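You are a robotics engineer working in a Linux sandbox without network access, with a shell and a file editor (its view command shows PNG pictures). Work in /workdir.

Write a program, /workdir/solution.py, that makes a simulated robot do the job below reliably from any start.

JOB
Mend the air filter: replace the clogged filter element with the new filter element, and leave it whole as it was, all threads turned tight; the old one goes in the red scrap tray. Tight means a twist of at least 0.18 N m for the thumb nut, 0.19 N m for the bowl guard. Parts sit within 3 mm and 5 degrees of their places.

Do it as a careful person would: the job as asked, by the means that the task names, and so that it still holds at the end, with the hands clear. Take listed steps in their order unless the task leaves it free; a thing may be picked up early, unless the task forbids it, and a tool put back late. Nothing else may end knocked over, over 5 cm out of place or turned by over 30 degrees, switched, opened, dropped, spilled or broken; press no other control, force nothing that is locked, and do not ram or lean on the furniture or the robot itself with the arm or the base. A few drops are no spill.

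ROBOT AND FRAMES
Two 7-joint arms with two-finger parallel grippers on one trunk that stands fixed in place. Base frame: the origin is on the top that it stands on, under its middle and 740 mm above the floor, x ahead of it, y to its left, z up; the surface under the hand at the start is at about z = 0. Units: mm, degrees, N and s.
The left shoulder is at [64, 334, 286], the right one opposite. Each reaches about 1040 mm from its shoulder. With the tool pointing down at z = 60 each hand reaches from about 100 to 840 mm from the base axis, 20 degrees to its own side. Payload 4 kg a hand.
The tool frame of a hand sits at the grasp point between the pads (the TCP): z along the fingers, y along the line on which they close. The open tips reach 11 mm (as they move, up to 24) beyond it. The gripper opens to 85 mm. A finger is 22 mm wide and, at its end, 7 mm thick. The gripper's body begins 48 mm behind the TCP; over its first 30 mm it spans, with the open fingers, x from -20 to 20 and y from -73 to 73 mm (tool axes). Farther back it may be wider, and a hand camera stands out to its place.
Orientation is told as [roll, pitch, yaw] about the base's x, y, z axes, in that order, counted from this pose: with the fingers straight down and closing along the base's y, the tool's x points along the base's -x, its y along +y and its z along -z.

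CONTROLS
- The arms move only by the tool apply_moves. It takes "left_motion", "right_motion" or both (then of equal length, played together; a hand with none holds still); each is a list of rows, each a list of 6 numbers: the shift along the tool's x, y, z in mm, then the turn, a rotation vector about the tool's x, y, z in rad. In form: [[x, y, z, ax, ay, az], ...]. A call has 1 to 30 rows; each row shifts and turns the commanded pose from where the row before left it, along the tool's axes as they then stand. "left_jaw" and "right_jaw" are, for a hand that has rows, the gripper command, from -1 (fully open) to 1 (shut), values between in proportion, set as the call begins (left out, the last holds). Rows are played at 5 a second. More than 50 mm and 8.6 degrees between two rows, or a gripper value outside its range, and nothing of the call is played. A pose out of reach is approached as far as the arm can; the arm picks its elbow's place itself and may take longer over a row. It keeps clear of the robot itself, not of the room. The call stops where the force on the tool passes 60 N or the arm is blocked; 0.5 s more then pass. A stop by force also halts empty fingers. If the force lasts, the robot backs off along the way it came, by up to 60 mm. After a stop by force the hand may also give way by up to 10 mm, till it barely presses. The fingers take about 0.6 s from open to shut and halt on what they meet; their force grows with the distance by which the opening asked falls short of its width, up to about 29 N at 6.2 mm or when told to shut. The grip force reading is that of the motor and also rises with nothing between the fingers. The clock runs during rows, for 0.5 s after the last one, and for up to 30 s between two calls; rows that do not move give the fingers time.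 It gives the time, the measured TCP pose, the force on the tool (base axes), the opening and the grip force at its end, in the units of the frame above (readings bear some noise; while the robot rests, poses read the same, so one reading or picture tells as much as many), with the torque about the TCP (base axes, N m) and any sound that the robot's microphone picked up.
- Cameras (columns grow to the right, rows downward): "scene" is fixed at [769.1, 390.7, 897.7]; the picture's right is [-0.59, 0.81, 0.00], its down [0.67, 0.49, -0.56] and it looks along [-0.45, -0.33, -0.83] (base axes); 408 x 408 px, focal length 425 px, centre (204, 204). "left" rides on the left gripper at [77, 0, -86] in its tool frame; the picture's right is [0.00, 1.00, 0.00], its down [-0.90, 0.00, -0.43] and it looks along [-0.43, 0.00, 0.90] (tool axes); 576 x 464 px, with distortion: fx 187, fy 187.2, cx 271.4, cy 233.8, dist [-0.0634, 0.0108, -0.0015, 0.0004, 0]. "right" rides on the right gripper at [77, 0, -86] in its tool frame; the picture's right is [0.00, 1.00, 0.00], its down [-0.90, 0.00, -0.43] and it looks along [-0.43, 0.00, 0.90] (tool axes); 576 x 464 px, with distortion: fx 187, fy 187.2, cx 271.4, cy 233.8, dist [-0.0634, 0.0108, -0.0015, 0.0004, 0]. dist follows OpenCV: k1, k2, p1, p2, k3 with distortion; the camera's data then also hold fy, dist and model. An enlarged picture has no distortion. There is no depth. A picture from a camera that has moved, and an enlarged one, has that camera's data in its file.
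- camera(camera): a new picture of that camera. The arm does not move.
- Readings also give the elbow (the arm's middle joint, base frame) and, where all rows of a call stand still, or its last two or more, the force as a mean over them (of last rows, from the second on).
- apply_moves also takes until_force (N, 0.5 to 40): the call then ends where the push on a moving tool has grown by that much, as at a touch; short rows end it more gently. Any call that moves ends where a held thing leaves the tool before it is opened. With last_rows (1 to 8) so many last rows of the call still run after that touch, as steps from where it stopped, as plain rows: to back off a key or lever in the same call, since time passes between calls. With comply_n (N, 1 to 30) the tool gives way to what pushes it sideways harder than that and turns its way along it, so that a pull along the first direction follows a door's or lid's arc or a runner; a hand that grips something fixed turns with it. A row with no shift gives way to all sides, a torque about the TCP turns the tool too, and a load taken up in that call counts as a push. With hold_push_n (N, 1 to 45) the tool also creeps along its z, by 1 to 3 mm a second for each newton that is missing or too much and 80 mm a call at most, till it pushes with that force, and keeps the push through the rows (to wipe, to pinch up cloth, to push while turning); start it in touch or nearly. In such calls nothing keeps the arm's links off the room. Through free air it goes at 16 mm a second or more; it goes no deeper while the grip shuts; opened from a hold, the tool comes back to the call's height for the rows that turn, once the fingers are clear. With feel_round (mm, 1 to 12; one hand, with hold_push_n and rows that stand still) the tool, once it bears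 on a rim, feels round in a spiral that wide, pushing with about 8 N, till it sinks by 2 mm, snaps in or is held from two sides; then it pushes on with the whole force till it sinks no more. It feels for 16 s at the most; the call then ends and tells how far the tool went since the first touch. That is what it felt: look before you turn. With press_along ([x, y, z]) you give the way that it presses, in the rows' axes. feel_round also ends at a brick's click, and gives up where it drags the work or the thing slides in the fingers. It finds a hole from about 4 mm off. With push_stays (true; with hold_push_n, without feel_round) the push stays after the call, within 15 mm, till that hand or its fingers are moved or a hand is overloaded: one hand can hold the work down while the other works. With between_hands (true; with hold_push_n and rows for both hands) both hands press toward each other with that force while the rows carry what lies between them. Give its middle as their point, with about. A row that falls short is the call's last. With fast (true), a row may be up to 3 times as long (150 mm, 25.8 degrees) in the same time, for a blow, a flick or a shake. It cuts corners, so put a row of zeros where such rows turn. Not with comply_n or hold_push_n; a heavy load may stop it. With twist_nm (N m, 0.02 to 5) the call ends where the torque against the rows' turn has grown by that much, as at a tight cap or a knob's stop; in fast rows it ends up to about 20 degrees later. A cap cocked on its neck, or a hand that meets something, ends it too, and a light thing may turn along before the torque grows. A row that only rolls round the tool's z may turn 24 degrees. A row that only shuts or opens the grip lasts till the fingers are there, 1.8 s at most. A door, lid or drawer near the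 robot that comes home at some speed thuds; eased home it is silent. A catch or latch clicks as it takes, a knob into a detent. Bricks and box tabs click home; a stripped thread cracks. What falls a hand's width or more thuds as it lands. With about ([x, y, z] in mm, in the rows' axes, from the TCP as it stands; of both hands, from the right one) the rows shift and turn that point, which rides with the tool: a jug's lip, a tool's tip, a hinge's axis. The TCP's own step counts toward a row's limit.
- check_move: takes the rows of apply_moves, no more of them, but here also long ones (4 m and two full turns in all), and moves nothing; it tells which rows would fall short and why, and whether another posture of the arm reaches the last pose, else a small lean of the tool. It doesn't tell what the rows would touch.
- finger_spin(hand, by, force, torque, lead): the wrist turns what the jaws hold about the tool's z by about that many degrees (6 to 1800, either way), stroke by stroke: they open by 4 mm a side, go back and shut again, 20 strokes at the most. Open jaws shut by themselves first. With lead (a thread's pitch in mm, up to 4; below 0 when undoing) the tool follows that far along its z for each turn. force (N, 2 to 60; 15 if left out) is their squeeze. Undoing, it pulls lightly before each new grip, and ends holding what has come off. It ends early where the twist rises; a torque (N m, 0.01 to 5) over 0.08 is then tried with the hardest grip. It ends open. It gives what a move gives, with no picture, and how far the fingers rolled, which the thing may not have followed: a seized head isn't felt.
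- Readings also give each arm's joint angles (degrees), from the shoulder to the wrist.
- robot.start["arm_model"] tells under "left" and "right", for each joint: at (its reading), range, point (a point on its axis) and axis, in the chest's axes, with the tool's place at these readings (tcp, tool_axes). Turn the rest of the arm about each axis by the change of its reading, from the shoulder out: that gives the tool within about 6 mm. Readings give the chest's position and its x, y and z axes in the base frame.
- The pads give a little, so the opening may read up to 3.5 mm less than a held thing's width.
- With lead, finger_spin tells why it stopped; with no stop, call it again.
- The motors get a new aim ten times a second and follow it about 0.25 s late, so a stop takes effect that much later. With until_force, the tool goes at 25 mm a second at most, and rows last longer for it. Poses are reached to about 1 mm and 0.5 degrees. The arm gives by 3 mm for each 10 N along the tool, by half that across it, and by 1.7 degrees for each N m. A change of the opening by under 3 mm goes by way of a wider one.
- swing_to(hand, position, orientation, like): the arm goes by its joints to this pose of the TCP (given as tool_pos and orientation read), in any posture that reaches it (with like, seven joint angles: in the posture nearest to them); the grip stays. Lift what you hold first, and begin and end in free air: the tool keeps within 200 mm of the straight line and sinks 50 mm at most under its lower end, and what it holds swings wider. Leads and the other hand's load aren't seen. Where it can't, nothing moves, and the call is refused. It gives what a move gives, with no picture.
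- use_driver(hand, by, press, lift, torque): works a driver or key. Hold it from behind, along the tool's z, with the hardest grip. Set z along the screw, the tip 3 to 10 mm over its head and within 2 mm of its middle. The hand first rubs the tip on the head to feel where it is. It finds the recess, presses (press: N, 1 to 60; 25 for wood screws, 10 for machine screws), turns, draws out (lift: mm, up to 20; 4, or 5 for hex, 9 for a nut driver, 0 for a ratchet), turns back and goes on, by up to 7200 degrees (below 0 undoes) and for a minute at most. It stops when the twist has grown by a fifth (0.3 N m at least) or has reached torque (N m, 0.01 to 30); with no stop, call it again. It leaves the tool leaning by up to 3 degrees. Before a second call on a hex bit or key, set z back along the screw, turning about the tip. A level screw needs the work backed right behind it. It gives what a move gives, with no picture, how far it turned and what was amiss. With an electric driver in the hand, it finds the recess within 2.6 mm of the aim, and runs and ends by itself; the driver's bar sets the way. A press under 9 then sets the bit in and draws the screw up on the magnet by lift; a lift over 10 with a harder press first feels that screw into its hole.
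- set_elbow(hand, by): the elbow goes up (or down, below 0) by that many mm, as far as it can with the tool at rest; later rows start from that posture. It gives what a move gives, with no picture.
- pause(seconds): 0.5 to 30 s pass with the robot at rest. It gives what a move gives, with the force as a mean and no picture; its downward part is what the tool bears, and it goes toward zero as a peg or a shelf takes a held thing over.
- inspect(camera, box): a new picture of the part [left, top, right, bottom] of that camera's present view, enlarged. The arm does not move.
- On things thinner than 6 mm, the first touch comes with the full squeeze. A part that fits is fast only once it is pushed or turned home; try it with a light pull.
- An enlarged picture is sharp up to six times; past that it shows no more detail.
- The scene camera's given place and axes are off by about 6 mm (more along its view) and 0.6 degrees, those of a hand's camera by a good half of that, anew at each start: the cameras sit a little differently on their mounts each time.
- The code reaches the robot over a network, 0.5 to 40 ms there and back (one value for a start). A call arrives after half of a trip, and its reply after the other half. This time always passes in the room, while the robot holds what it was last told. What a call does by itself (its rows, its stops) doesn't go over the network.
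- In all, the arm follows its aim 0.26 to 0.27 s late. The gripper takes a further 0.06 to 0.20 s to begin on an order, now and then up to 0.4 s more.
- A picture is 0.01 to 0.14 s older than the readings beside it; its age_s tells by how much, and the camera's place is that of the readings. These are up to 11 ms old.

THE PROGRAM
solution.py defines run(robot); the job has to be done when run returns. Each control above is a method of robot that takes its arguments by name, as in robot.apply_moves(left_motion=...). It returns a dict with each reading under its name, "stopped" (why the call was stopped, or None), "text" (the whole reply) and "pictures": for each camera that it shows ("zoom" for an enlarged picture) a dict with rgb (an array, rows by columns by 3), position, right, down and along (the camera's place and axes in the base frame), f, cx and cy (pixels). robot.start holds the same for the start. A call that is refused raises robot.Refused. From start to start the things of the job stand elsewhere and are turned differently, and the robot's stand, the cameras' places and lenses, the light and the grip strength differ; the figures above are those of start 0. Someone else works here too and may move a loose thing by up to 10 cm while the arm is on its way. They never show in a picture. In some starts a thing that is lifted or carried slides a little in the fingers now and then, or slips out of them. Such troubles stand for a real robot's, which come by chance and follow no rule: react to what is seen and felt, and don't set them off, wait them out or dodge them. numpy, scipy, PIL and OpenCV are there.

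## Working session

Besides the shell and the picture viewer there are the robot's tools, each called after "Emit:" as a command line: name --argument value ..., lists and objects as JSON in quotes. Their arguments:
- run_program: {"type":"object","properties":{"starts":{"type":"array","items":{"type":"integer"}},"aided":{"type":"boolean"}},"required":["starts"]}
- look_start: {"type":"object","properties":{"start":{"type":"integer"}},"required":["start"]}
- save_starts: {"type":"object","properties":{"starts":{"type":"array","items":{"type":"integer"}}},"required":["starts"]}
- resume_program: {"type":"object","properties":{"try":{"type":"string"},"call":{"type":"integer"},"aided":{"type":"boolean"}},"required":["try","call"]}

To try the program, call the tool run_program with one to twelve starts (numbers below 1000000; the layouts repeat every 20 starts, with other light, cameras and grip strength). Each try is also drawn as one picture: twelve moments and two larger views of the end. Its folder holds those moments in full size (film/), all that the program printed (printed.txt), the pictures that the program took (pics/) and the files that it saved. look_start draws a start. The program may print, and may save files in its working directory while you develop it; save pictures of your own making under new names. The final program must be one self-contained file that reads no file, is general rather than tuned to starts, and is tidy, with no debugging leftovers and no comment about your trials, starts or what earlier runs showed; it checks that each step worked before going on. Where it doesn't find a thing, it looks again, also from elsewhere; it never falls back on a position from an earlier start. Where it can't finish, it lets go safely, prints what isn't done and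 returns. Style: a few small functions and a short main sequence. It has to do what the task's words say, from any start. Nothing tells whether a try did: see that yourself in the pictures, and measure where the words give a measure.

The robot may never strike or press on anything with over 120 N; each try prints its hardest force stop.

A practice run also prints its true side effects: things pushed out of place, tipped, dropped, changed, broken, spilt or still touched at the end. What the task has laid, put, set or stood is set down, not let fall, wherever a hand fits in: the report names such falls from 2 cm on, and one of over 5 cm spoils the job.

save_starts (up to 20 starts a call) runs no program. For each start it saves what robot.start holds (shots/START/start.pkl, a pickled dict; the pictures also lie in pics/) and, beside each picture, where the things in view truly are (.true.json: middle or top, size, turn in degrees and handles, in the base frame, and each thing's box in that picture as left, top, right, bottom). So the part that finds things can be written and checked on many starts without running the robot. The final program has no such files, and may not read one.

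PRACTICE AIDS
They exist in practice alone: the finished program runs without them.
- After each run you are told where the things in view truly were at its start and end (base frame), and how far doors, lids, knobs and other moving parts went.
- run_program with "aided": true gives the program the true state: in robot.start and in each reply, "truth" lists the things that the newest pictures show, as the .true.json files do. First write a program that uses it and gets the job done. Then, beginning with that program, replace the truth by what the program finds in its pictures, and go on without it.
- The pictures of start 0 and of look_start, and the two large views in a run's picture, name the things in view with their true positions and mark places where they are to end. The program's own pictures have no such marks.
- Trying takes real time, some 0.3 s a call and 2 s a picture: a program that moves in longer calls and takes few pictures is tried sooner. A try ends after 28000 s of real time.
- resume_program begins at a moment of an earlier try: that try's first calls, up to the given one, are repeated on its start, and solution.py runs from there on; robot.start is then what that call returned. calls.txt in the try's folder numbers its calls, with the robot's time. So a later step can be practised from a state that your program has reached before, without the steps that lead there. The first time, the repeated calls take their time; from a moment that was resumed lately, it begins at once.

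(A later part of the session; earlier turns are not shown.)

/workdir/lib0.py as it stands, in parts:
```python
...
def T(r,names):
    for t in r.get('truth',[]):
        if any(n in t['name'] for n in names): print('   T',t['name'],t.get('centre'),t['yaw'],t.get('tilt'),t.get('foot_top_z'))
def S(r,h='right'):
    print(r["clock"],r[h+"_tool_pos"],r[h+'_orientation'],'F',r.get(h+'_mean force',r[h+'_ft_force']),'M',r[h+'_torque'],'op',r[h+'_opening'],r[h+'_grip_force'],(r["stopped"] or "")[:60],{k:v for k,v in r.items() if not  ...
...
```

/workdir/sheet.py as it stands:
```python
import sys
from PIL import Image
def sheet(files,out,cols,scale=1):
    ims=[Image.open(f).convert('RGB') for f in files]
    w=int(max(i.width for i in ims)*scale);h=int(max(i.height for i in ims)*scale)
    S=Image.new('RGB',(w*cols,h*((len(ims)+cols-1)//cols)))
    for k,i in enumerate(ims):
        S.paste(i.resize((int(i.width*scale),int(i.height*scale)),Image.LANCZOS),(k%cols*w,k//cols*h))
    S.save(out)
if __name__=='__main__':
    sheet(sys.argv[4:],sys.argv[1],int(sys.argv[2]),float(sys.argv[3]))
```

Emit:
resume_program --try "008_start9" --call 87 --aided true

```text
start 9: the program ran to its end; ended at 271 s after 78 calls; force stops 0; side effects: af element is still touched; picture: runs/009_start9/film.png
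truly, at the start (base frame, mm): swirl ring middle [390.0, -85.0, 71.0], turned 0.0 degrees; new filter element middle [346.0, -211.0, 20.0], turned 102.0 degrees; clear filter bowl middle [390.0, -85.0, 112.0], turned 0.0 degrees; bowl guard middle [390.0, -85.0, 103.0], turned 0.0 degrees; clogged filter element middle [390.0, -85.0, 96.0], turned 0.0 degrees; scrap top [625.0, -85.0, 4.0], turned 0.0 degrees; air filter leaflet middle [475.0, 122.0, 133.0], turned 1.0 degrees; red scrap tray middle [625.0, -85.0, 18.0], turned 0.0 degrees
truly, at the end (base frame, mm): swirl ring middle [390.0, -85.0, 71.0], turned 0.0 degrees; new filter element middle [391.0, -83.0, 170.0], turned 102.0 degrees; baffle disc middle [269.0, -52.0, 15.0], turned -3.0 degrees; clear filter bowl middle [421.0, -270.0, 52.0], turned 5.0 degrees; thumb nut middle [274.0, -29.0, 7.0], turned 59.0 degrees; bowl guard middle [520.0, -230.0, 52.0], turned 92.0 degrees; clogged filter element middle [625.0, -85.0, 24.0], turned -1.0 degrees; scrap top [625.0, -85.0, 4.0], turned 0.0 degrees; air filter leaflet middle [475.0, 122.0, 133.0], turned 1.0 degrees; red scrap tray middle [625.0, -85.0, 18.0], turned 0.0 degrees
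, -1.7, 4.0] M [0.05, -0.03, -0.04] op 37.5 34.7 stopped in row 2 (right hand): the force on the tool changed {}
   T baffle disc [269.0, -51.0, 22.0] 0.0 0 [16.0, 28.0]
241.6 [269.2, -49.4, 36.3] [-0.3, 0.0, -45.9] F [-0.36, -0.32, 1.3] M [-0.01, 0.01, -0.04] op 60.1 0.0  {}
242.7 [270.7, -51.1, 118.1] [-0.1, 0.1, -45.9] F [-0.1, 0.3, -0.4] M [0.0, 0.04, -0.01] op 60.1 0.1  {}
243.9 [269.1, -49.2, 208.2] [-0.1, 0.1, -45.9] F [-1.4, 1.3, -0.5] M [-0.01, -0.02, -0.04] op 60.1 0.0  {}
246.1 [391.6, -82.9, 201.0] [-0.2, 0.0, -45.9] F [-0.3, -1.1, -0.5] M [0.02, -0.03, 0.0] op 60.1 0.1  {}
248.0 [392.4, -85.0, 117.7] [-0.2, 0.0, -45.9] F [0.4, 0.3, -0.6] M [0.01, 0.0, -0.01] op 60.1 0.0  {}
249.7 [391.9, -85.5, 117.7] [-0.6, 0.0, -45.8] F [-1.9, -1.6, 0.59] M [0.01, 0.0, 0.01] op 29.0 34.9  {}
252.6 [391.7, -84.4, 195.9] [-0.2, 0.0, -45.9] F [0.01, 0.07, -0.39] M [0.03, -0.06, 0.04] op 29.0 35.0  {}
   T swirl ring [390.0, -85.0, 71.0] 0.0 0 [66.0, 76.0]
   T clogged filter element [391.0, -83.0, 174.0] -1.0 0 [154.0, 194.0]
254.7 [627.3, -83.4, 195.2] [-0.3, 0.0, -45.8] F [0.4, 0.3, 0.0] M [-0.04, -0.02, -0.02] op 29.0 34.6  {}
256.2 [625.1, -84.8, 53.9] [-0.2, 0.0, -45.9] F [0.8, 0.0, 1.0] M [0.0, -0.01, 0.02] op 29.0 34.3  {}
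257.8 [625.8, -85.7, 45.7] [-0.3, 0.0, -45.8] F [-0.1, 0.9, 0.4] M [0.04, 0.01, 0.0] op 29.0 34.8 stopped in row 5 (right hand): the force on the tool changed {}
   T clogged filter element [625.0, -85.0, 24.0] -1.0 0 [4.0, 44.0]
258.8 [625.8, -85.7, 45.6] [-0.3, 0.0, -45.8] F [-0.22, 0.14, -0.09] M [0.01, -0.01, -0.02] op 50.1 0.0  {}
260.3 [624.9, -86.6, 197.6] [0.1, 0.1, -45.8] F [0.6, 0.0, 0.1] M [-0.01, 0.01, -0.01] op 50.1 0.0  {}
262.3 [388.0, -85.2, 201.3] [0.3, -0.2, -45.9] F [0.1, -0.6, 0.9] M [-0.04, 0.02, 0.03] op 50.1 0.0  {}
263.7 [347.7, -208.4, 198.7] [0.3, 0.1, -45.9] F [-0.7, -0.6, -0.5] M [0.03, -0.03, -0.01] op 50.1 0.0  {}
264.9 [346.5, -210.4, 110.0] [-0.1, 0.0, -45.8] F [0.1, 0.1, -0.2] M [0.06, -0.01, 0.0] op 50.1 0.0  {}
265.9 [346.9, -209.1, 39.1] [0.0, 0.1, -45.8] F [-1.1, -0.3, -0.2] M [-0.01, -0.02, -0.04] op 50.1 0.0  {}
267.0 [347.0, -209.2, 39.5] [0.0, 0.1, -45.8] F [0.12, -0.04, 0.15] M [0.03, 0.0, 0.01] op 30.3 34.8  {}
268.9 [346.1, -210.9, 199.9] [0.0, 0.1, -45.8] F [-0.11, -0.72, 1.06] M [-0.03, 0.03, -0.01] op 30.3 35.3  {}
   T new filter element [347.0, -211.0, 181.0] 102.0 0 [160.0, 201.0]
270.4 [391.0, -82.2, 189.3] [0.1, 0.1, -45.8] F [-0.5, -0.6, -0.3] M [0.04, -0.01, -0.01] op 30.3 34.9  {}
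```

```bash
cd /workdir; cat runs/009_start9/printed.txt | sed 's/ {}//' | head -70;  python3 sheet.py v/a.png 5 0.68 $(ls runs/009_start9/pics/*zoom.png| tail -14)
```

```text
165.6 [390.3, -85.8, 159.7] [0.1, 0.0, 103.7] F [-0.74, -1.49, -9.58] M [0.02, -0.06, 0.0] op 27.1 34.9 
177.9 [390.0, -84.9, 161.5] [-0.1, -0.2, 104.2] F [1.29, 4.45, -9.93] M [0.15, -0.15, -0.05] op 27.4 34.7 
190.6 [389.9, -84.8, 163.1] [-0.2, -0.2, 104.0] F [1.01, 4.04, -8.74] M [0.03, -0.01, -0.03] op 27.3 34.7 
204.0 [390.4, -85.8, 166.5] [-0.1, -0.5, 103.8] F [-2.28, 2.55, -1.77] M [0.05, 0.05, -0.01] op 27.0 34.9 
216.6 [389.3, -85.0, 168.4] [-0.2, 0.1, 103.7] F [2.47, -0.19, -0.62] M [0.02, -0.06, -0.02] op 26.4 35.1 
218.1 [387.7, -84.5, 188.5] [0.0, 0.1, 103.7] F [-0.2, 0.2, -0.3] M [0.0, 0.0, 0.02] op 26.4 34.5 
222.6 [390.3, -85.2, 188.2] [-0.2, 0.0, -46.0] F [0.5, -0.2, -1.1] M [0.03, 0.0, -0.01] op 26.4 34.5 
224.1 [273.9, -31.7, 188.3] [-0.1, -0.1, -46.0] F [0.6, 0.8, -0.5] M [0.01, 0.06, 0.02] op 26.4 34.8 
225.6 [273.0, -29.8, 38.6] [0.0, 0.0, -45.9] F [0.3, -0.3, -1.2] M [0.0, -0.01, 0.01] op 26.4 34.5 
227.0 [273.9, -29.6, 31.6] [0.0, 0.0, -45.9] F [-0.4, -0.5, 0.7] M [0.03, 0.0, 0.01] op 26.4 35.0 stopped in row 4 (right hand): the force on the tool changed
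   T thumb nut [274.0, -30.0, 7.0] 59.0 0 [0.0, 14.0]
228.2 [273.9, -29.6, 31.5] [0.0, 0.0, -45.9] F [-0.06, -0.21, 0.14] M [-0.01, 0.01, 0.02] op 49.8 0.0 
229.3 [273.0, -29.3, 111.7] [0.1, 0.0, -46.0] F [-0.4, -0.6, 0.4] M [0.02, 0.0, 0.0] op 49.8 0.2 
230.5 [274.7, -28.7, 202.3] [0.1, 0.1, -45.9] F [-1.1, 1.0, -0.8] M [0.03, -0.01, 0.01] op 49.8 0.1 
232.0 [389.8, -85.5, 198.5] [0.0, 0.2, -45.9] F [0.6, -0.6, 0.2] M [0.0, 0.02, -0.01] op 59.5 0.1 
233.0 [388.5, -84.5, 137.3] [-0.1, 0.0, -45.9] F [0.3, -0.5, -0.8] M [-0.02, -0.01, 0.03] op 59.5 0.0 
234.7 [388.6, -84.6, 137.4] [0.2, 0.1, -45.9] F [1.36, 1.14, 0.12] M [0.0, -0.06, -0.01] op 37.5 34.4 
236.6 [390.1, -85.0, 178.9] [0.0, 0.1, -45.9] F [-0.27, -0.2, 0.03] M [0.02, -0.02, -0.01] op 37.5 34.9 
   T baffle disc [391.0, -86.0, 164.0] 0.0 0 [158.0, 170.0]
   T clogged filter element [390.0, -85.0, 96.0] 0.0 0 [76.0, 116.0]
238.1 [269.2, -49.9, 180.0] [0.1, 0.0, -45.8] F [0.1, -0.9, -0.2] M [-0.02, -0.01, -0.04] op 37.5 34.2 
239.6 [269.3, -49.9, 36.4] [0.4, 0.0, -45.9] F [-0.1, -4.1, 11.7] M [0.13, -0.1, -0.04] op 37.5 35.1 
240.6 [268.7, -50.2, 36.5] [0.2, 0.1, -45.9] F [-0.8, -1.7, 4.0] M [0.05, -0.03, -0.04] op 37.5 34.7 stopped in row 2 (right hand): the force on the tool changed
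   T baffle disc [269.0, -51.0, 22.0] 0.0 0 [16.0, 28.0]
241.6 [269.2, -49.4, 36.3] [-0.3, 0.0, -45.9] F [-0.36, -0.32, 1.3] M [-0.01, 0.01, -0.04] op 60.1 0.0 
242.7 [270.7, -51.1, 118.1] [-0.1, 0.1, -45.9] F [-0.1, 0.3, -0.4] M [0.0, 0.04, -0.01] op 60.1 0.1 
243.9 [269.1, -49.2, 208.2] [-0.1, 0.1, -45.9] F [-1.4, 1.3, -0.5] M [-0.01, -0.02, -0.04] op 60.1 0.0 
246.1 [391.6, -82.9, 201.0] [-0.2, 0.0, -45.9] F [-0.3, -1.1, -0.5] M [0.02, -0.03, 0.0] op 60.1 0.1 
248.0 [392.4, -85.0, 117.7] [-0.2, 0.0, -45.9] F [0.4, 0.3, -0.6] M [0.01, 0.0, -0.01] op 60.1 0.0 
249.7 [391.9, -85.5, 117.7] [-0.6, 0.0, -45.8] F [-1.9, -1.6, 0.59] M [0.01, 0.0, 0.01] op 29.0 34.9 
252.6 [391.7, -84.4, 195.9] [-0.2, 0.0, -45.9] F [0.01, 0.07, -0.39] M [0.03, -0.06, 0.04] op 29.0 35.0 
   T swirl ring [390.0, -85.0, 71.0] 0.0 0 [66.0, 76.0]
   T clogged filter element [391.0, -83.0, 174.0] -1.0 0 [154.0, 194.0]
254.7 [627.3, -83.4, 195.2] [-0.3, 0.0, -45.8] F [0.4, 0.3, 0.0] M [-0.04, -0.02, -0.02] op 29.0 34.6 
256.2 [625.1, -84.8, 53.9] [-0.2, 0.0, -45.9] F [0.8, 0.0, 1.0] M [0.0, -0.01, 0.02] op 29.0 34.3 
257.8 [625.8, -85.7, 45.7] [-0.3, 0.0, -45.8] F [-0.1, 0.9, 0.4] M [0.04, 0.01, 0.0] op 29.0 34.8 stopped in row 5 (right hand): the force on the tool changed
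   T clogged filter element [625.0, -85.0, 24.0] -1.0 0 [4.0, 44.0]
258.8 [625.8, -85.7, 45.6] [-0.3, 0.0, -45.8] F [-0.22, 0.14, -0.09] M [0.01, -0.01, -0.02] op 50.1 0.0 
260.3 [624.9, -86.6, 197.6] [0.1, 0.1, -45.8] F [0.6, 0.0, 0.1] M [-0.01, 0.01, -0.01] op 50.1 0.0 
262.3 [388.0, -85.2, 201.3] [0.3, -0.2, -45.9] F [0.1, -0.6, 0.9] M [-0.04, 0.02, 0.03] op 50.1 0.0 
263.7 [347.7, -208.4, 198.7] [0.3, 0.1, -45.9] F [-0.7, -0.6, -0.5] M [0.03, -0.03, -0.01] op 50.1 0.0 
264.9 [346.5, -210.4, 110.0] [-0.1, 0.0, -45.8] F [0.1, 0.1, -0.2] M [0.06, -0.01, 0.0] op 50.1 0.0 
265.9 [346.9, -209.1, 39.1] [0.0, 0.1, -45.8] F [-1.1, -0.3, -0.2] M [-0.01, -0.02, -0.04] op 50.1 0.0 
267.0 [347.0, -209.2, 39.5] [0.0, 0.1, -45.8] F [0.12, -0.04, 0.15] M [0.03, 0.0, 0.01] op 30.3 34.8 
268.9 [346.1, -210.9, 199.9] [0.0, 0.1, -45.8] F [-0.11, -0.72, 1.06] M [-0.03, 0.03, -0.01] op 30.3 35.3 
   T new filter element [347.0, -211.0, 181.0] 102.0 0 [160.0, 201.0]
270.4 [391.0, -82.2, 189.3] [0.1, 0.1, -45.8] F [-0.5, -0.6, -0.3] M [0.04, -0.01, -0.01] op 30.3 34.9 
```

View /workdir/v/a.png

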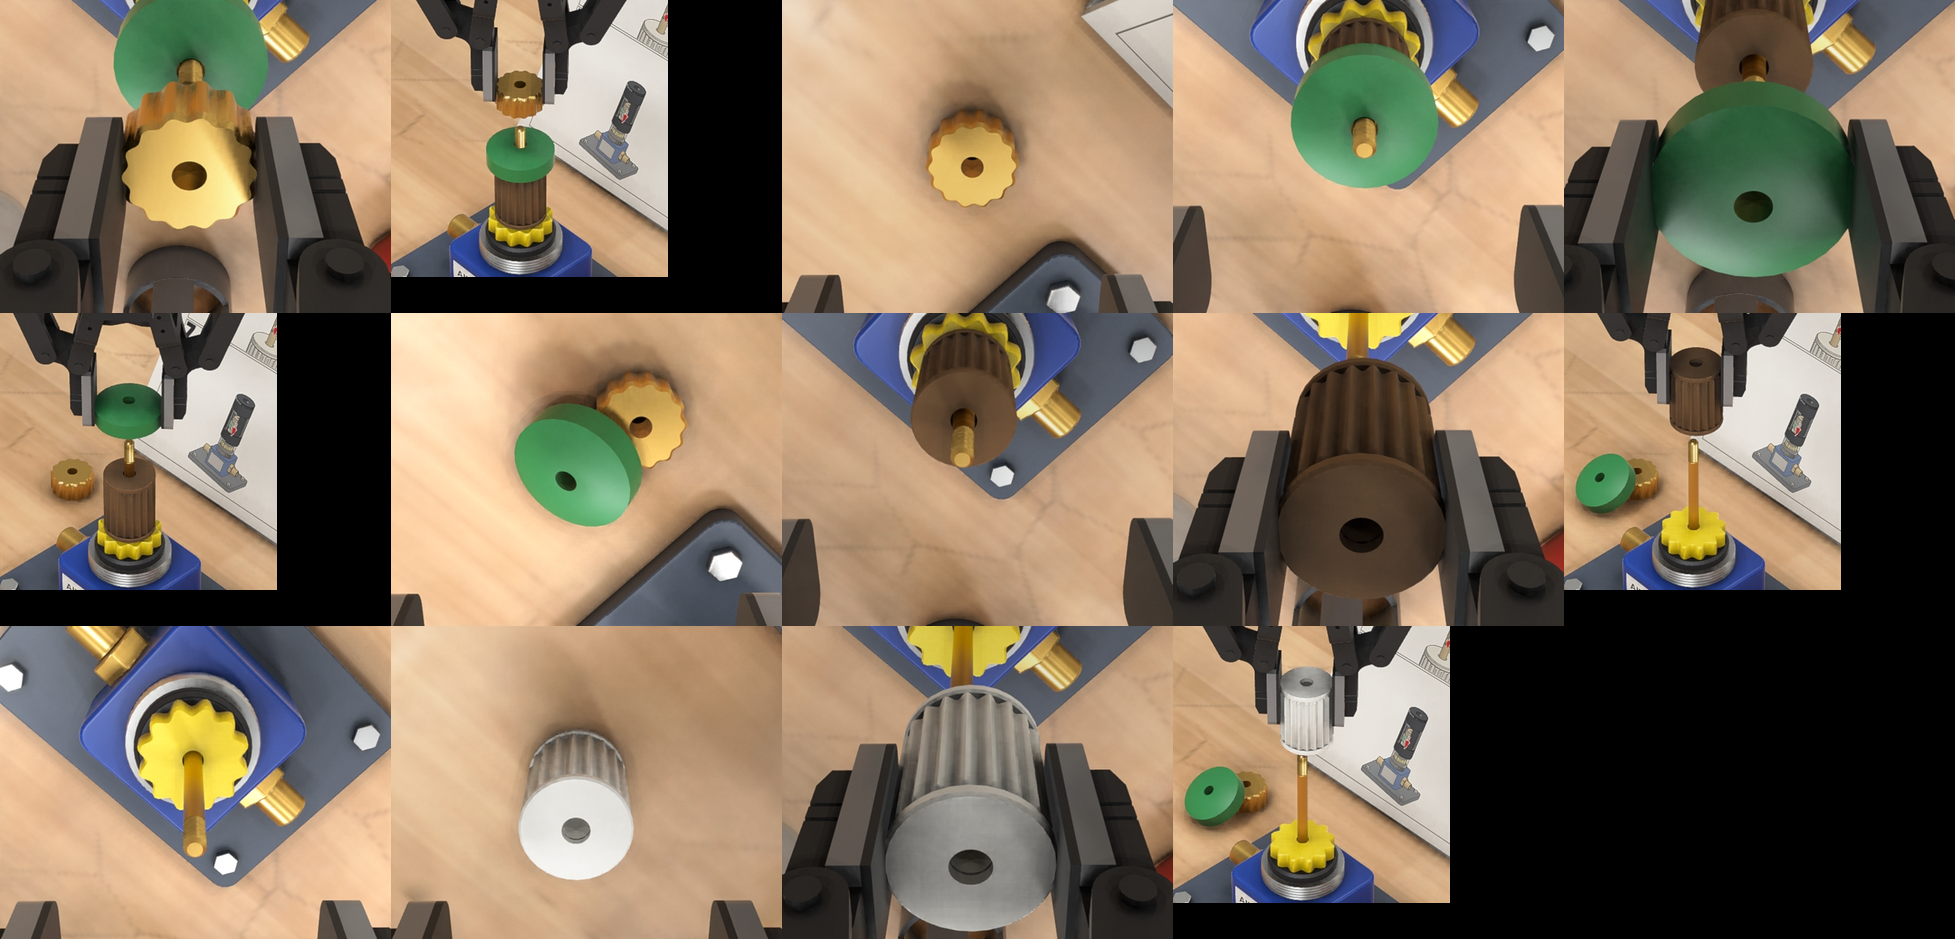

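```bash
cd /workdir; cat > lib2.py <<'E'
import numpy as np, pickle, os
from scipy.spatial.transform import Rotation as Rot
from lib0 import S,T
DOWN=np.diag([-1.,1,-1]); STILL=[0.0]*6
def rot(yaw): return Rot.from_euler('z',yaw,degrees=True).as_matrix()@DOWN
class Hand:
    def __init__(s,robot,side):
        s.robot,s.side,s.last=robot,side,robot.start
        s.sign=1 if side=='left' else -1
        s.aim,s.aim_R=s.pos,s.R
        y=s.read('orientation')[2]; ref=s.sign*(130-s.read('joint angles')[6])
        s.yaw=ref+(y-ref+180)%360-180
        s.q=False
    def read(s,k): return s.last[f'{s.side}_{k}']
    @property
    def pos(s): return np.array(s.read('tool_pos'))
    @property
    def R(s): return Rot.from_euler('xyz',s.read('orientation'),degrees=True).as_matrix()@DOWN
    def play(s,poses,jaw=None,rest=0,free=True,**kw):
        rows=[];p,R=s.aim,s.aim_R
        for q,y in poses:
            Rn=rot(y)
            rv=Rot.from_matrix(R.T@Rn).as_rotvec()
            if abs(rv[2])>0.14: rv[:2]=0; Rn=R@Rot.from_rotvec(rv).as_matrix()
            rows.append([*map(float,R.T@(q-p)),*map(float,rv)]);p,R=q,Rn
        rows+=[STILL]*rest
        a={s.side+'_motion':rows}
        if jaw is not None: a[s.side+'_jaw']=float(1-2*jaw/85)
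        j0=s.read('joint angles')[6];y0=s.yaw;p0=s.aim
        s.last=s.robot.apply_moves(**a,**kw)
        if not s.q:S(s.last,s.side)
        ref=y0-s.sign*(s.read('joint angles')[6]-j0)
        ym=ref+(s.read('orientation')[2]-ref+180)%360-180
        s.aim,s.aim_R=np.array(p,float),R
        if poses:s.yaw=poses[-1][1]
        if s.last['stopped'] or 'hold_push_n' in kw: s.aim[2]=s.pos[2]
        if s.last['stopped'] and abs(s.yaw-y0)>1 or abs(ym-s.yaw)>2: s.yaw=ym;s.aim_R=rot(ym)
        err=s.pos-s.aim
        if np.linalg.norm(err[:2])>4: s.aim=s.pos
        elif free and poses:
            s.aim=s.aim+err*(0.7 if np.linalg.norm(p-p0)>100 else 0.4)
            s.aim_R=s.aim_R@Rot.from_rotvec(0.3*Rot.from_matrix(s.aim_R.T@s.R).as_rotvec()).as_matrix()
        return s.last
    def go(s,p,yaw=None,step=40,**kw):
        p=np.array(p,float)
        if yaw is None:yaw=s.yaw
        while abs(yaw-s.yaw)>200: s.turn(np.sign(yaw-s.yaw)*100)
        n=int(max(1,np.ceil(np.linalg.norm(p-s.aim)/step),np.ceil(abs(yaw-s.yaw)/8)))
        return s.play([(s.aim+(p-s.aim)*t,s.yaw+(yaw-s.yaw)*t) for t in np.arange(1,n+1)/n],**kw)
    def fine(s,p,yaw=None,tol=0.7,**kw):
        for i in range(4):
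            s.go(p,yaw,**kw)
            if np.abs(s.pos-p).max()<tol:break
    def up(s,dz,**kw): return s.go(s.aim+[0,0,dz],**kw)
    def jaw(s,mm): return s.play([],jaw=mm,rest=1)
    def turn(s,deg,dz=0,step=23,**kw):
        n=int(np.ceil(abs(deg)/step))
        return s.play([(s.aim+[0,0,dz*t],s.yaw+deg*t) for t in np.arange(1,n+1)/n],**kw)
    def look(s,tag,point=None,size=None):
        if point is None: r=s.robot.camera(camera=s.side);pic=r['pictures'][s.side]
        else:
            c=s.R.T@(np.array(point)-s.pos)-[77,0,-86]
            z=c@[-.43,0,.903];u=271.4+187*c[1]/z;v=233.8+187*(c@[-.903,0,-.43])/z
            h=max(39,187*size/2/z);w=h*576/464
            r=s.robot.inspect(camera=s.side,box=[int(u-w),int(v-h),int(u+w),int(v+h)]);pic=r['pictures']['zoom']
        n=len([f for f in os.listdir('.') if f.endswith('.pkl')])
        pickle.dump(dict(tag=tag,pic=pic,pos=s.pos,R=s.R,truth=r.get('truth'),side=s.side,opening=s.read('opening')),open(f'p{n:03d}_{tag}.pkl','wb'))
        return r
E
cat > solution.py <<'E'
import sys,time; sys.path.insert(0,'/workdir')
from lib2 import *
P=dict(guard=('bowl guard',56,105,50.5,91),bowl=('clear filter bowl',48,103,60,80),nut=('thumb nut',27,14,128,27),baffle=('baffle disc',38,12,116,25.5),old=('clogged filter element',30,40,76,40),new=('new filter element',30,40,76,40))
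def find(r,n):
    for t in r['truth']:
        if t['name']==n:return np.array(t.get('centre',t.get('top'))[:2])
def run(robot):
    A=find(robot.start,'bowl guard');tray=find(robot.start,'scrap');new=find(robot.start,'new filter element')
    side='left' if A[1]>0 else 'right';h=Hand(robot,side);sg=h.sign
    o=Hand(robot,'right' if side=='left' else 'left');o.go([330,-sg*250,440])
    h.go([*A,330],sg*10);h.look('survey')
    for y,z in ((0,215),(80,260),(160,215),(240,260)):
        h.go([*A,z],sg*y);h.look('cal',[*A,155],90)
    h.go([*A,330],sg*180);h.look('survey')
    cw,ccw=sorted([sg*0,sg*240])
    def unscrew(k,pitch,length):
        n,d,H,seat,g=P[k];z=seat+g
        h.go([*A,z+45],cw,jaw=d+16);h.fine([*A,z]);turned=0
        for i in range(14):
            h.q=True;h.jaw(0)
            if i==0:h.turn(10,step=2,free=False,rest=2);S(h.last,side)
            h.turn(ccw-h.yaw,pitch*240/360,free=False);turned+=240
            h.q=False;h.up(3,rest=2,free=False)
            if h.read('mean force')[2]>-3:return
            h.q=True;h.jaw(d+14);h.turn(cw-h.yaw,z+min(length,turned*pitch/360)-h.aim[2]);h.fine([*A,z+min(length,turned*pitch/360)])
    def park(k,xy,floor=0):
        n,d,H,seat,g=P[k]
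        z=max(h.aim[2],175+g if k=='guard' else 155+g)
        h.up(z-h.aim[2],step=12,free=False);h.look('held_'+k,h.pos+[0,0,H-g],d+25)
        h.go([*xy,z],sg*135);h.go([*xy,floor+g+12]);h.up(-25,step=4,until_force=3,free=False);T(h.last,[n])
        h.jaw(min(85,d+20));h.go([*xy,H+70]);h.look('table_'+k,[*xy,H+floor],d+40);h.go([*xy,220])
    def lift(k):
        n,d,H,seat,g=P[k]
        h.go([*A,230],sg*135,jaw=d+16);h.look('stack_'+k,[*A,seat+H],80);h.fine([*A,seat+g]);h.jaw(0)
    def fetch(k,xy):
        n,d,H,seat,g=P[k]
        h.go([*xy,230],sg*135,jaw=min(85,d+24));h.look('over');h.go([*xy,H+70]);r=h.look('table_'+k,[*xy,H],d+40)
        xy=find(r,n);h.fine([*xy,g]);h.jaw(0);h.look('held_'+k,h.pos+[0,0,H-g],d+25)
        h.go([*xy,175+g]);h.go([*A,175+g],ccw if k in('nut','guard') else None)
        top=170 if k=='guard' else 148
        h.fine([*A,top+g]);r=h.look('held_'+k,h.pos+[0,0,H-g],d+25);T(r,[n])
        for i in range(3):
            h.go([*A,seat+g-3],step=4.5,until_force=6,free=False);T(h.last,[n])
            if h.pos[2]<seat+g+9:break
    def screw(k,pitch):
        n,d,H,seat,g=P[k]
        for i in range(14):
            h.turn(cw-h.yaw,hold_push_n=4,twist_nm=0.08,free=False);T(h.last,[n])
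            if h.last['stopped']:break
            z=h.pos[2];h.q=True;h.jaw(d+14);h.turn(ccw-h.yaw);h.fine([*A,z]);h.jaw(0);h.q=False
        for i in range(25):
            h.turn(-3,rest=3,free=False);T(h.last,[n])
            if h.read('torque')[2]>0.4:break
        h.jaw(d+20);h.go([*A,230])
    spot=dict(guard=[A[0]+170,sg*270],bowl=[A[0]+40,sg*300],nut=[A[0]-130,sg*130],baffle=[A[0]-130,sg*290])
    unscrew('guard',2,6);park('guard',spot['guard'])
    lift('bowl');park('bowl',spot['bowl'])
    h.go([*A,230]);h.look('stack_nut',[*A,142],80)
    unscrew('nut',1,6);park('nut',spot['nut'])
    lift('baffle');park('baffle',spot['baffle'])
    lift('old');park('old',tray,4)
    h.go([*A,330],sg*10);h.look('survey');h.go([*A,220],sg*135);h.look('stack_stud',[*A,120],90)
    for k in('new','baffle'):
        fetch(k,spot.get(k,new));h.jaw(P[k][1]+16);h.go([*A,230])
    fetch('nut',spot['nut']);screw('nut',1)
    fetch('bowl',spot['bowl']);h.jaw(70);h.go([*A,230])
    fetch('guard',spot['guard']);screw('guard',2)
    h.look('stack_guard',[*A,155],90)
E
```

```text
(no output)
```

Emit:
run_program --starts '[4]' --aided true

```text
start 4: the program crashed; ended at 112 s after 87 calls; force stops 12, the hardest at 104 N; side effects: none; picture: runs/010_start4/film.png
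truly, at the start (base frame, mm): swirl ring middle [390.0, -85.0, 71.0], turned 0.0 degrees; new filter element middle [231.0, -124.0, 20.0], turned -126.0 degrees; clear filter bowl middle [390.0, -85.0, 112.0], turned 0.0 degrees; bowl guard middle [390.0, -85.0, 103.0], turned 0.0 degrees; clogged filter element middle [390.0, -85.0, 96.0], turned 0.0 degrees; scrap top [625.0, -85.0, 4.0], turned 0.0 degrees; air filter leaflet middle [452.0, 146.0, 133.0], turned 8.0 degrees
truly, at the end (base frame, mm): new filter element middle [231.0, -124.0, 20.0], turned -126.0 degrees; clear filter bowl middle [390.0, -85.0, 112.0], turned -143.0 degrees; thumb nut middle [390.0, -85.0, 135.0], turned 0.0 degrees; bowl guard middle [390.0, -85.0, 107.0], turned -14.0 degrees; clogged filter element middle [390.0, -85.0, 96.0], turned 0.0 degrees; scrap top [625.0, -85.0, 4.0], turned 0.0 degrees; air filter leaflet middle [452.0, 146.0, 133.0], turned 8.0 degrees; red scrap tray middle [625.0, -85.0, 18.0], turned 0.0 degrees
ow 1 (right hand): the force on the tool passed  {'stops so far': '10, the hardest at 81 N'}
103.2 [408.8, -58.9, 148.8] [5.0, 19.2, -132.4] F [40.9, 36.4, 25.1] M [-0.55, 0.7, 0.3] op 63.6 9.8  {'stops so far': '10, the hardest at 81 N'}
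103.8 [409.6, -58.0, 150.4] [4.8, 19.2, -132.2] F [39.54, 36.31, 24.8] M [0.0, 0.11, 0.06] op 60.7 2.4 stopped in row 1 (right hand): the force on the tool passed  {'stops so far': '11, the hardest at 81 N'}
105.5 [404.3, -59.9, 185.5] [5.2, 20.4, -132.1] F [4.2, 1.2, 18.7] M [0.05, -0.04, 0.05] op 0.0 21.9  {'stops so far': '11, the hardest at 81 N'}
106.6 [382.9, -76.0, 185.8] [2.4, 27.4, -131.5] F [-0.9, 0.5, 1.6] M [-0.02, 0.04, 0.01] op 0.0 21.1 stopped in row 4 (right hand): the force on the tool passed  {'stops so far': '12, the hardest at 81 N'}
107.6 [381.6, -78.1, 185.6] [3.1, 29.9, -131.0] F [-1.8, 0.1, 4.6] M [-0.03, 0.05, -0.02] op 0.0 21.7 stopped in row 2 (right hand): the force on the tool passed  {'stops so far': '13, the hardest at 104 N'}
108.5 [381.7, -77.8, 185.7] [3.0, 29.8, -131.0] F [0.7, 0.9, 1.3] M [0.04, 0.02, -0.01] op 0.0 21.3 stopped in row 2 (right hand): the force on the tool changed {'stops so far': '13, the hardest at 104 N'}
109.8 [382.5, -78.2, 185.8] [2.8, 30.0, -131.3] F [-0.58, 0.5, 0.59] M [-0.02, -0.03, -0.02] op 57.7 0.1  {'stops so far': '13, the hardest at 104 N'}
112.0 [359.8, -128.2, 122.7] [2.7, 29.8, -131.2] F [-0.3, -0.4, -0.1] M [0.03, 0.05, -0.02] op 57.7 0.1  {'stops so far': '13, the hardest at 104 N'}
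Traceback (most recent call last):
  File "solution.py", line 60, in run
    lift('baffle');park('baffle',spot['baffle'])
                   ~~~~^^^^^^^^^^^^^^^^^^^^^^^^^
  File "solution.py", line 31, in park
    h.jaw(min(85,d+20));h.go([*xy,H+70]);h.look('table_'+k,[*xy,H+floor],d+40);h.go([*xy,220])
                                         ~~~~~~^^^^^^^^^^^^^^^^^^^^^^^^^^^^^^^
  File "/workdir/lib2.py", line 65, in look
    r=s.robot.inspect(camera=s.side,box=[int(u-w),int(v-h),int(u+w),int(v+h)]);pic=r['pictures']['zoom']
Refused: 476 is not a number from 0 to 464
```

```bash
cd /workdir; sed 's/ {}//' runs/010_start4/printed.txt | cut -c1-190 | head -36
```

```text
2.6 [328.5, 247.7, 440.0] [0.0, 0.0, 0.0] F [1.4, -1.4, 0.3] M [-0.01, 0.01, -0.03] op 85.2 0.1 
4.7 [388.7, -81.1, 331.4] [0.1, 0.2, -9.9] F [0.8, 0.3, -1.0] M [-0.02, 0.0, -0.01] op 85.1 0.0 
5.8 [394.4, -86.6, 213.2] [0.2, 0.0, 0.0] F [-0.4, -0.1, 0.0] M [0.01, 0.03, 0.01] op 85.1 0.2 
9.2 [387.2, -87.2, 260.0] [0.1, -0.1, -80.0] F [-0.6, 0.4, 0.4] M [0.02, 0.0, -0.01] op 85.1 0.1 
11.7 [387.1, -86.0, 214.7] [0.2, 0.0, -160.1] F [-0.3, -0.6, -0.7] M [0.01, 0.04, 0.03] op 85.1 0.1 
14.3 [389.3, -86.4, 261.7] [-0.1, 0.1, 119.6] F [-0.1, -0.3, 1.0] M [0.01, 0.0, 0.01] op 85.1 0.0 
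16.5 [389.4, -85.7, 329.6] [-0.2, 0.1, -179.9] F [0.5, 0.9, 0.5] M [-0.01, 0.0, -0.02] op 85.1 0.1 
18.6 [389.1, -85.3, 186.7] [0.0, -0.2, 120.0] F [0.3, -1.0, 0.0] M [0.03, -0.05, 0.0] op 72.0 0.1 
19.6 [387.5, -86.6, 141.3] [0.0, -0.3, 120.1] F [0.1, 0.5, -0.7] M [-0.03, 0.04, 0.02] op 72.0 0.0 
20.3 [389.5, -84.9, 141.7] [-0.1, -0.3, 120.1] F [0.1, 1.0, -0.2] M [0.0, 0.0, 0.01] op 72.6 0.0 
23.9 [389.8, -84.8, 142.0] [0.2, 0.0, 129.5] F [-2.29, 1.46, 0.46] M [0.0, -0.02, -0.33] op 55.8 30.0 
28.7 [390.3, -84.9, 143.6] [0.0, -0.4, 0.0] F [-0.98, 0.15, -5.74] M [0.16, -0.27, -0.03] op 55.8 29.5 
44.1 [390.3, -85.1, 145.7] [0.3, -0.2, 0.2] F [2.45, 3.82, -1.01] M [0.01, -0.22, -0.03] op 55.7 29.6 
45.2 [389.7, -85.1, 147.8] [0.0, 0.7, 0.2] F [0.3, 0.2, -0.2] M [-0.08, -0.01, 0.02] op 55.2 28.9 stopped in row 4 (right hand): the force on the tool passed  {'stops so far': '1, the hardes
46.7 [422.5, -119.6, 169.6] [-0.6, 0.0, -25.8] F [0.0, -0.2, -0.4] M [-0.04, -0.01, 0.01] op 0.1 24.2 stopped in row 5 (right hand): the held thing left the tool; {'stops so far': '1, the ha
49.2 [561.5, -268.0, 104.6] [-0.6, 0.0, -25.7] F [0.1, 0.5, -0.2] M [-0.03, 0.0, 0.03] op 0.1 24.1  {'stops so far': '1, the hardest at 60 N'}
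51.1 [558.8, -269.9, 78.3] [-0.6, 0.1, -25.7] F [0.4, 0.6, -0.6] M [0.01, 0.03, -0.02] op 0.1 24.1  {'stops so far': '1, the hardest at 60 N'}
   T bowl guard [390.0, -85.0, 105.0] 30.0 0 [53.0, 157.0]
52.5 [558.7, -269.9, 78.6] [-0.6, 0.1, -25.9] F [-0.2, 0.06, 0.04] M [-0.03, 0.02, 0.0] op 76.5 0.1  {'stops so far': '1, the hardest at 60 N'}
53.8 [559.2, -272.4, 176.9] [-0.5, 0.0, -25.9] F [1.3, 1.8, 0.8] M [0.02, 0.01, -0.01] op 76.5 0.0  {'stops so far': '1, the hardest at 60 N'}
54.7 [560.8, -270.0, 219.5] [-0.5, 0.0, -25.9] F [-0.2, 0.4, -0.4] M [0.03, 0.0, -0.03] op 76.5 0.1  {'stops so far': '1, the hardest at 60 N'}
58.2 [388.8, -84.0, 229.6] [-0.1, -0.4, -135.2] F [-0.4, 0.7, -0.9] M [0.0, 0.03, -0.03] op 64.5 0.0  {'stops so far': '1, the hardest at 60 N'}
59.5 [389.0, -85.0, 140.2] [-0.2, -0.4, -135.1] F [0.7, 0.2, -0.3] M [0.01, -0.01, 0.04] op 64.5 0.1  {'stops so far': '1, the hardest at 60 N'}
60.3 [390.0, -84.6, 140.1] [-0.1, -0.4, -135.1] F [-0.4, -0.1, 0.8] M [0.02, -0.05, -0.01] op 64.5 0.0  {'stops so far': '1, the hardest at 60 N'}
61.9 [390.2, -84.7, 140.1] [-0.1, -0.4, -135.2] F [0.18, 0.03, 0.03] M [-0.02, 0.02, 0.0] op 55.5 30.0  {'stops so far': '1, the hardest at 60 N'}
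63.0 [389.5, -85.5, 142.6] [-0.1, -0.5, -135.2] F [-0.4, -0.4, 1.4] M [0.03, 0.08, 0.0] op 55.2 28.9 stopped in row 3 (right hand): the force on the tool passed  {'stops so far': '2, the har
64.0 [382.2, -131.1, 153.7] [0.8, -2.0, -133.6] F [-9.6, -30.9, 28.8] M [1.74, 1.05, 0.58] op 45.2 1.6 stopped in row 3 (right hand): the force on the tool passed  {'stops so far': '3, the h
64.5 [367.9, -117.0, 149.7] [-0.2, -2.0, -131.4] F [-4.5, -7.6, 2.2] M [0.05, -0.05, 0.03] op 0.2 19.6 stopped in row 1 (right hand): the force on the tool passed  {'stops so far': '4, the h
65.5 [367.6, -117.0, 149.7] [-0.2, -2.2, -131.7] F [-0.6, -0.7, -0.3] M [-0.03, -0.01, 0.01] op 0.2 20.0 stopped in row 2 (right hand): the force on the tool changed {'stops so far': '4, the
   T clear filter bowl [390.0, -85.0, 112.0] 0.0 0 [60.0, 163.0]
66.8 [367.7, -117.1, 149.6] [-0.2, -2.2, -131.7] F [0.06, -0.21, 0.34] M [-0.01, -0.01, -0.01] op 68.3 0.1  {'stops so far': '4, the hardest at 81 N'}
68.3 [427.2, -298.8, 178.6] [-0.4, -2.1, -131.7] F [0.8, 0.4, -0.5] M [0.0, -0.02, 0.01] op 68.3 0.0  {'stops so far': '4, the hardest at 81 N'}
69.3 [432.1, -300.3, 220.8] [-0.1, -1.4, -131.7] F [0.2, 0.4, -0.4] M [-0.01, 0.0, 0.0] op 68.3 0.1  {'stops so far': '4, the hardest at 81 N'}
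71.8 [392.5, -87.5, 225.5] [-0.3, -1.1, -131.7] F [-0.5, 0.2, 0.1] M [0.04, -0.01, 0.02] op 68.3 0.0  {'stops so far': '4, the hardest at 81 N'}
75.2 [390.5, -82.9, 200.5] [0.6, 0.4, 120.1] F [0.4, 0.2, 0.0] M [-0.02, 0.0, 0.02] op 42.9 0.1  {'stops so far': '4, the hardest at 81 N'}
76.1 [393.3, -84.5, 178.6] [0.8, 0.1, 120.0] F [-3.6, -5.6, 48.7] M [-0.39, 0.94, 0.02] op 48.1 13.1  {'stops so far': '4, the hardest at 81 N'}
```

View /workdir/runs/010_start4/film.png

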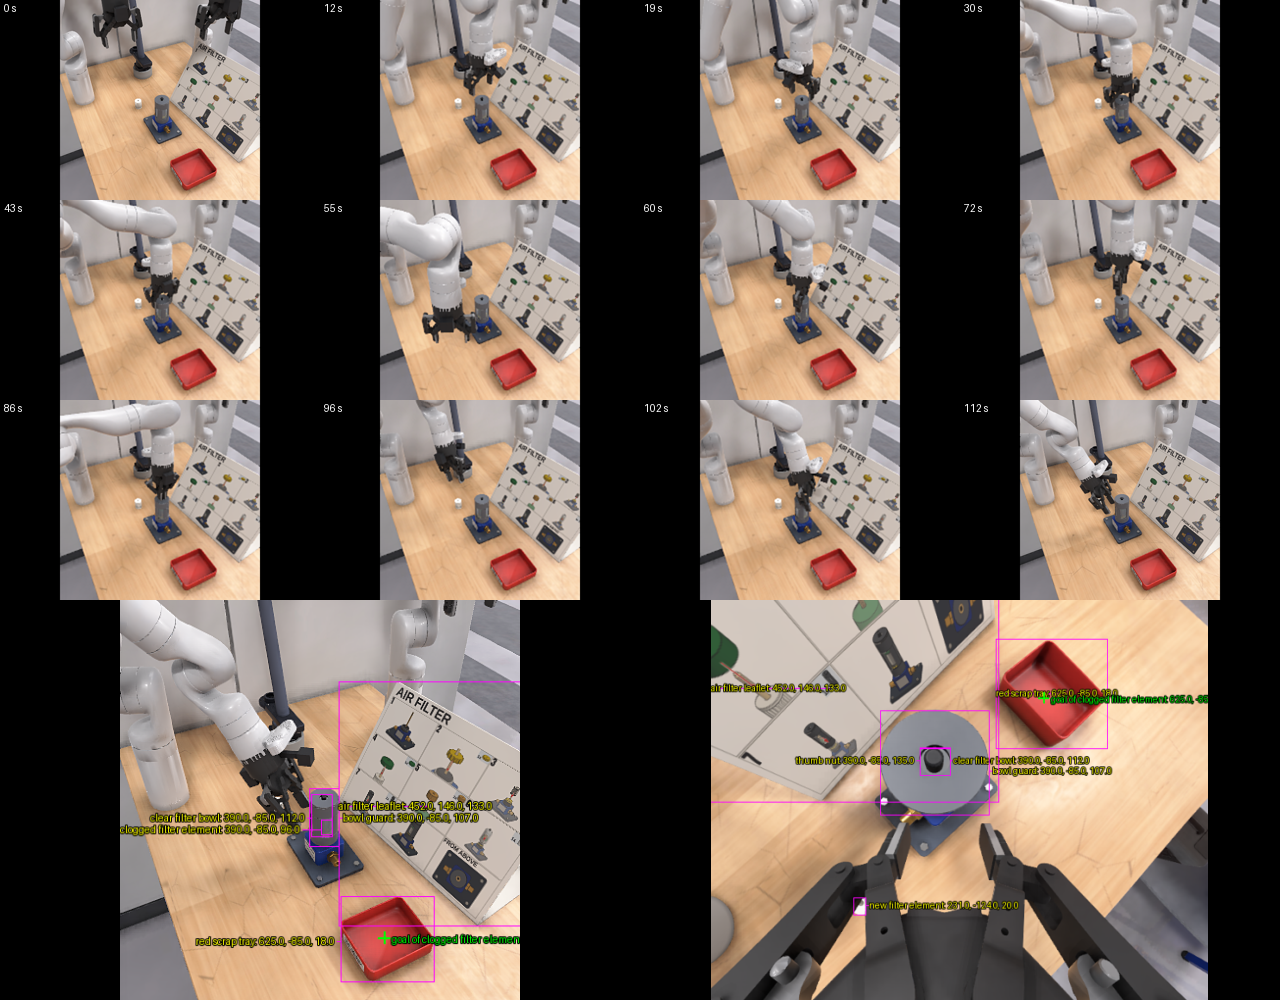

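```bash
cd /workdir; cat > solution.py <<'E'
import sys,time; sys.path.insert(0,'/workdir')
from lib2 import *
def run(robot):
    h=Hand(robot,'right');h.q=True
    def go(p,y,**kw):
        h.go(p,y,free=False,**kw);e=[(h.pos-p).round(1).tolist(),h.read('orientation')[:2]]
        h.play([],rest=1,free=False);e.append((h.pos-p).round(1).tolist())
        h.play([(np.array(p)+[0,0,2.],y),(np.array(p,float),y)],free=False);e.append((h.pos-p).round(1).tolist())
        print(p,y,kw,e,h.read('joint angles'))
    A=[390,-85]
    go([*A,330],-10);go([*A,215],0);go([*A,260],-80);go([*A,215],-160);go([*A,260],-240);go([*A,330],-180)
    go([*A,215],-180,step=10);go([*A,330],-180,step=10);go([*A,215],-180,rest=2)
    go([550,-270,215],-135);go([550,-270,60],-135);go([550,-270,215],-135);go([*A,215],-135,step=15)
    go([*A,195],-135,step=4);go([*A,215],0);go([*A,195],0,step=4)
E
```

```text
(no output)
```

Emit:
run_program --starts '[4]'

```text
start 4: the program ran to its end; ended at 62 s after 48 calls; force stops 0; side effects: none; picture: runs/011_start4/film.png
truly, at the start (base frame, mm): swirl ring middle [390.0, -85.0, 71.0], turned 0.0 degrees; new filter element middle [231.0, -124.0, 20.0], turned -126.0 degrees; clear filter bowl middle [390.0, -85.0, 112.0], turned 0.0 degrees; bowl guard middle [390.0, -85.0, 103.0], turned 0.0 degrees; clogged filter element middle [390.0, -85.0, 96.0], turned 0.0 degrees; scrap top [625.0, -85.0, 4.0], turned 0.0 degrees; air filter leaflet middle [452.0, 146.0, 133.0], turned 8.0 degrees
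truly, at the end (base frame, mm): swirl ring middle [390.0, -85.0, 71.0], turned 0.0 degrees; new filter element middle [231.0, -124.0, 20.0], turned -126.0 degrees; clear filter bowl middle [390.0, -85.0, 112.0], turned 0.0 degrees; thumb nut middle [390.0, -85.0, 135.0], turned 0.0 degrees; bowl guard middle [390.0, -85.0, 103.0], turned 0.0 degrees; clogged filter element middle [390.0, -85.0, 96.0], turned 0.0 degrees; scrap top [625.0, -85.0, 4.0], turned 0.0 degrees; air filter leaflet middle [452.0, 146.0, 133.0], turned 8.0 degrees; red scrap tray middle [625.0, -85.0, 18.0], turned 0.0 degrees
[390, -85, 330] -10 {} [[-1.9, -0.5, 0.5], [0.1, 0.2], [-2.0, -0.9, 0.7], [-0.7, -0.5, -0.3]] [34.0, 13.9, -2.9, 86.2, 0.5, 79.9, 133.2]
[390, -85, 215] 0 {} [[-3.8, 3.8, -1.0], [0.2, 0.1], [-4.1, 2.7, -1.0], [1.9, -3.2, 1.5]] [31.4, 19.3, -5.8, 100.8, 2.0, 59.8, 141.9]
[390, -85, 260] -80 {} [[3.9, -3.0, 1.3], [0.1, 0.1], [3.9, -3.0, 1.3], [-0.9, -0.6, 0.1]] [43.8, 16.3, 9.6, 96.3, -3.0, 67.5, 66.7]
[390, -85, 215] -160 {} [[0.1, -2.1, -0.2], [-0.1, -0.1], [0.3, -1.9, -0.2], [0.0, -0.5, -0.1]] [55.1, 20.0, 25.2, 101.6, -9.7, 60.5, -6.6]
[390, -85, 260] -240 {} [[-0.4, -0.6, 0.2], [0.0, 0.3], [-0.7, -0.5, -0.2], [-0.7, -0.5, 0.8]] [70.2, 19.6, 45.7, 96.9, -14.5, 69.8, -81.0]
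[390, -85, 330] -180 {} [[-0.7, -2.0, 0.3], [-0.1, 0.3], [-0.6, -2.0, 0.0], [-0.3, -1.5, 0.4]] [61.2, 14.4, 32.8, 87.3, -7.8, 80.3, -28.3]
[390, -85, 215] -180 {'step': 10} [[-1.2, -1.5, -0.4], [0.0, 0.0], [-1.3, -1.4, 0.0], [-0.9, -0.8, -1.0]] [60.3, 20.7, 32.2, 102.1, -12.5, 60.7, -23.6]
[390, -85, 330] -180 {'step': 10} [[-0.6, -1.9, 0.8], [-0.1, 0.1], [-0.6, -1.9, 0.4], [-0.3, -0.9, 0.8]] [60.9, 14.6, 32.4, 87.0, -7.9, 80.6, -28.0]
[390, -85, 215] -180 {'rest': 2} [[-0.5, 0.6, 0.8], [0.0, 0.0], [-0.5, 0.7, 0.9], [0.5, 0.0, 0.9]] [60.0, 20.7, 32.0, 101.7, -12.4, 61.1, -23.6]
[550, -270, 215] -135 {} [[-2.4, -0.8, 3.6], [-0.4, 0.2], [-2.9, -0.9, 4.1], [-1.1, -0.3, 1.5]] [21.5, 30.0, 23.7, 85.3, -12.9, 67.4, 49.2]
[550, -270, 60] -135 {} [[-1.1, -3.4, -0.1], [0.0, -0.2], [-1.3, -3.1, 0.4], [-0.1, -2.0, 0.4]] [19.5, 42.6, 20.3, 96.1, -19.2, 44.8, 54.7]
[550, -270, 215] -135 {} [[2.7, -1.2, 1.4], [0.1, -0.1], [2.7, -1.1, 0.9], [0.7, -0.1, 1.1]] [22.4, 30.5, 24.9, 85.0, -13.2, 67.5, 49.4]
[390, -85, 215] -135 {'step': 15} [[-2.4, -1.6, 0.0], [0.1, -0.1], [-2.5, -1.4, 0.1], [-1.5, -0.4, 0.2]] [52.8, 19.6, 21.7, 101.6, -8.1, 60.4, 16.7]
[390, -85, 195] -135 {'step': 4} [[-2.2, 0.1, 1.0], [0.1, -0.2], [-2.2, 0.0, 1.0], [-1.2, -0.5, 0.8]] [52.2, 21.1, 21.1, 103.5, -8.8, 57.1, 17.4]
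[390, -85, 215] 0 {} [[-1.2, 0.0, 0.3], [0.1, -0.1], [-1.3, -0.1, 0.0], [-1.3, -0.1, 0.0]] [29.3, 19.6, -9.5, 100.9, 3.7, 59.7, 139.8]
[390, -85, 195] 0 {'step': 4} [[-1.7, -0.3, 1.0], [0.1, 0.0], [-1.6, -0.4, 1.2], [-2.0, -1.4, 1.1]] [31.0, 20.7, -7.3, 103.1, 3.0, 56.3, 140.5]
```

```bash
cd /workdir; python3 - <<'E'
s=open('lib2.py').read()
s=s.replace("""        if np.linalg.norm(err[:2])>4: s.aim=s.pos
        elif free and poses:
            s.aim=s.aim+err*(0.7 if np.linalg.norm(p-p0)>100 else 0.4)
            s.aim_R=s.aim_R@Rot.from_rotvec(0.3*Rot""","""        if s.last['stopped'] and not ('until_force' in kw or 'twist_nm' in kw): raise RuntimeError(s.last['stopped'])
        if np.linalg.norm(err[:2])>8: raise RuntimeError('short')
        elif free and poses:
            s.aim=s.aim+err*0.1
            s.aim_R=s.aim_R@Rot.from_rotvec(0.1*Rot""")
s=s.replace("""        for i in range(4):
            s.go(p,yaw,**kw)
            if np.abs(s.pos-p).max()<tol:break""","""        s.go(p,yaw,**kw)
        for i in range(6):
            e=p-s.pos
            if max(np.linalg.norm(e[:2]),abs(e[2])*.7)<tol:break
            s.go(s.aim+e*0.6)""")
open('lib2.py','w').write(s)
s=open('solution.py').read()
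E
cp runs/010_start4/solution.py solution.py; python3 - <<'E'
s=open('/workdir/solution.py').read()
s=s.replace("""            h.turn(ccw-h.yaw,pitch*240/360,free=False);turned+=240
            h.q=False;h.up(3,rest=2,free=False)
            if h.read('mean force')[2]>-3:return
            h.q=True;h.jaw(d+14);h.turn(cw-h.yaw,z+min(length,turned*pitch/360)-h.aim[2]);h.fine([*A,z+min(length,turned*pitch/360)])""",
"""            h.q=False;h.turn(ccw-h.yaw,pitch*240/360,free=False);turned+=240;T(h.last,[n])
            if turned*pitch/360>0.85*length:
                h.up(12,step=3,until_force=6,free=False)
                if not h.last['stopped']:return
            h.q=True;h.jaw(d+14);h.turn(cw-h.yaw,z+min(length,turned*pitch/360)-h.aim[2]);h.fine([*A,z+min(length,turned*pitch/360)],tol=1.2)
        raise RuntimeError('no off')""")
s=s.replace("h.turn(ccw-h.yaw);h.fine([*A,z])","h.turn(ccw-h.yaw);h.fine([*A,z],tol=1.2)")
s=s.replace("h.up(z-h.aim[2],step=12,free=False)","h.up(z-h.aim[2],step=5,until_force=15,free=False);assert not h.last['stopped']")
open('/workdir/solution.py','w').write(s)
E
```

```text
(no output)
```

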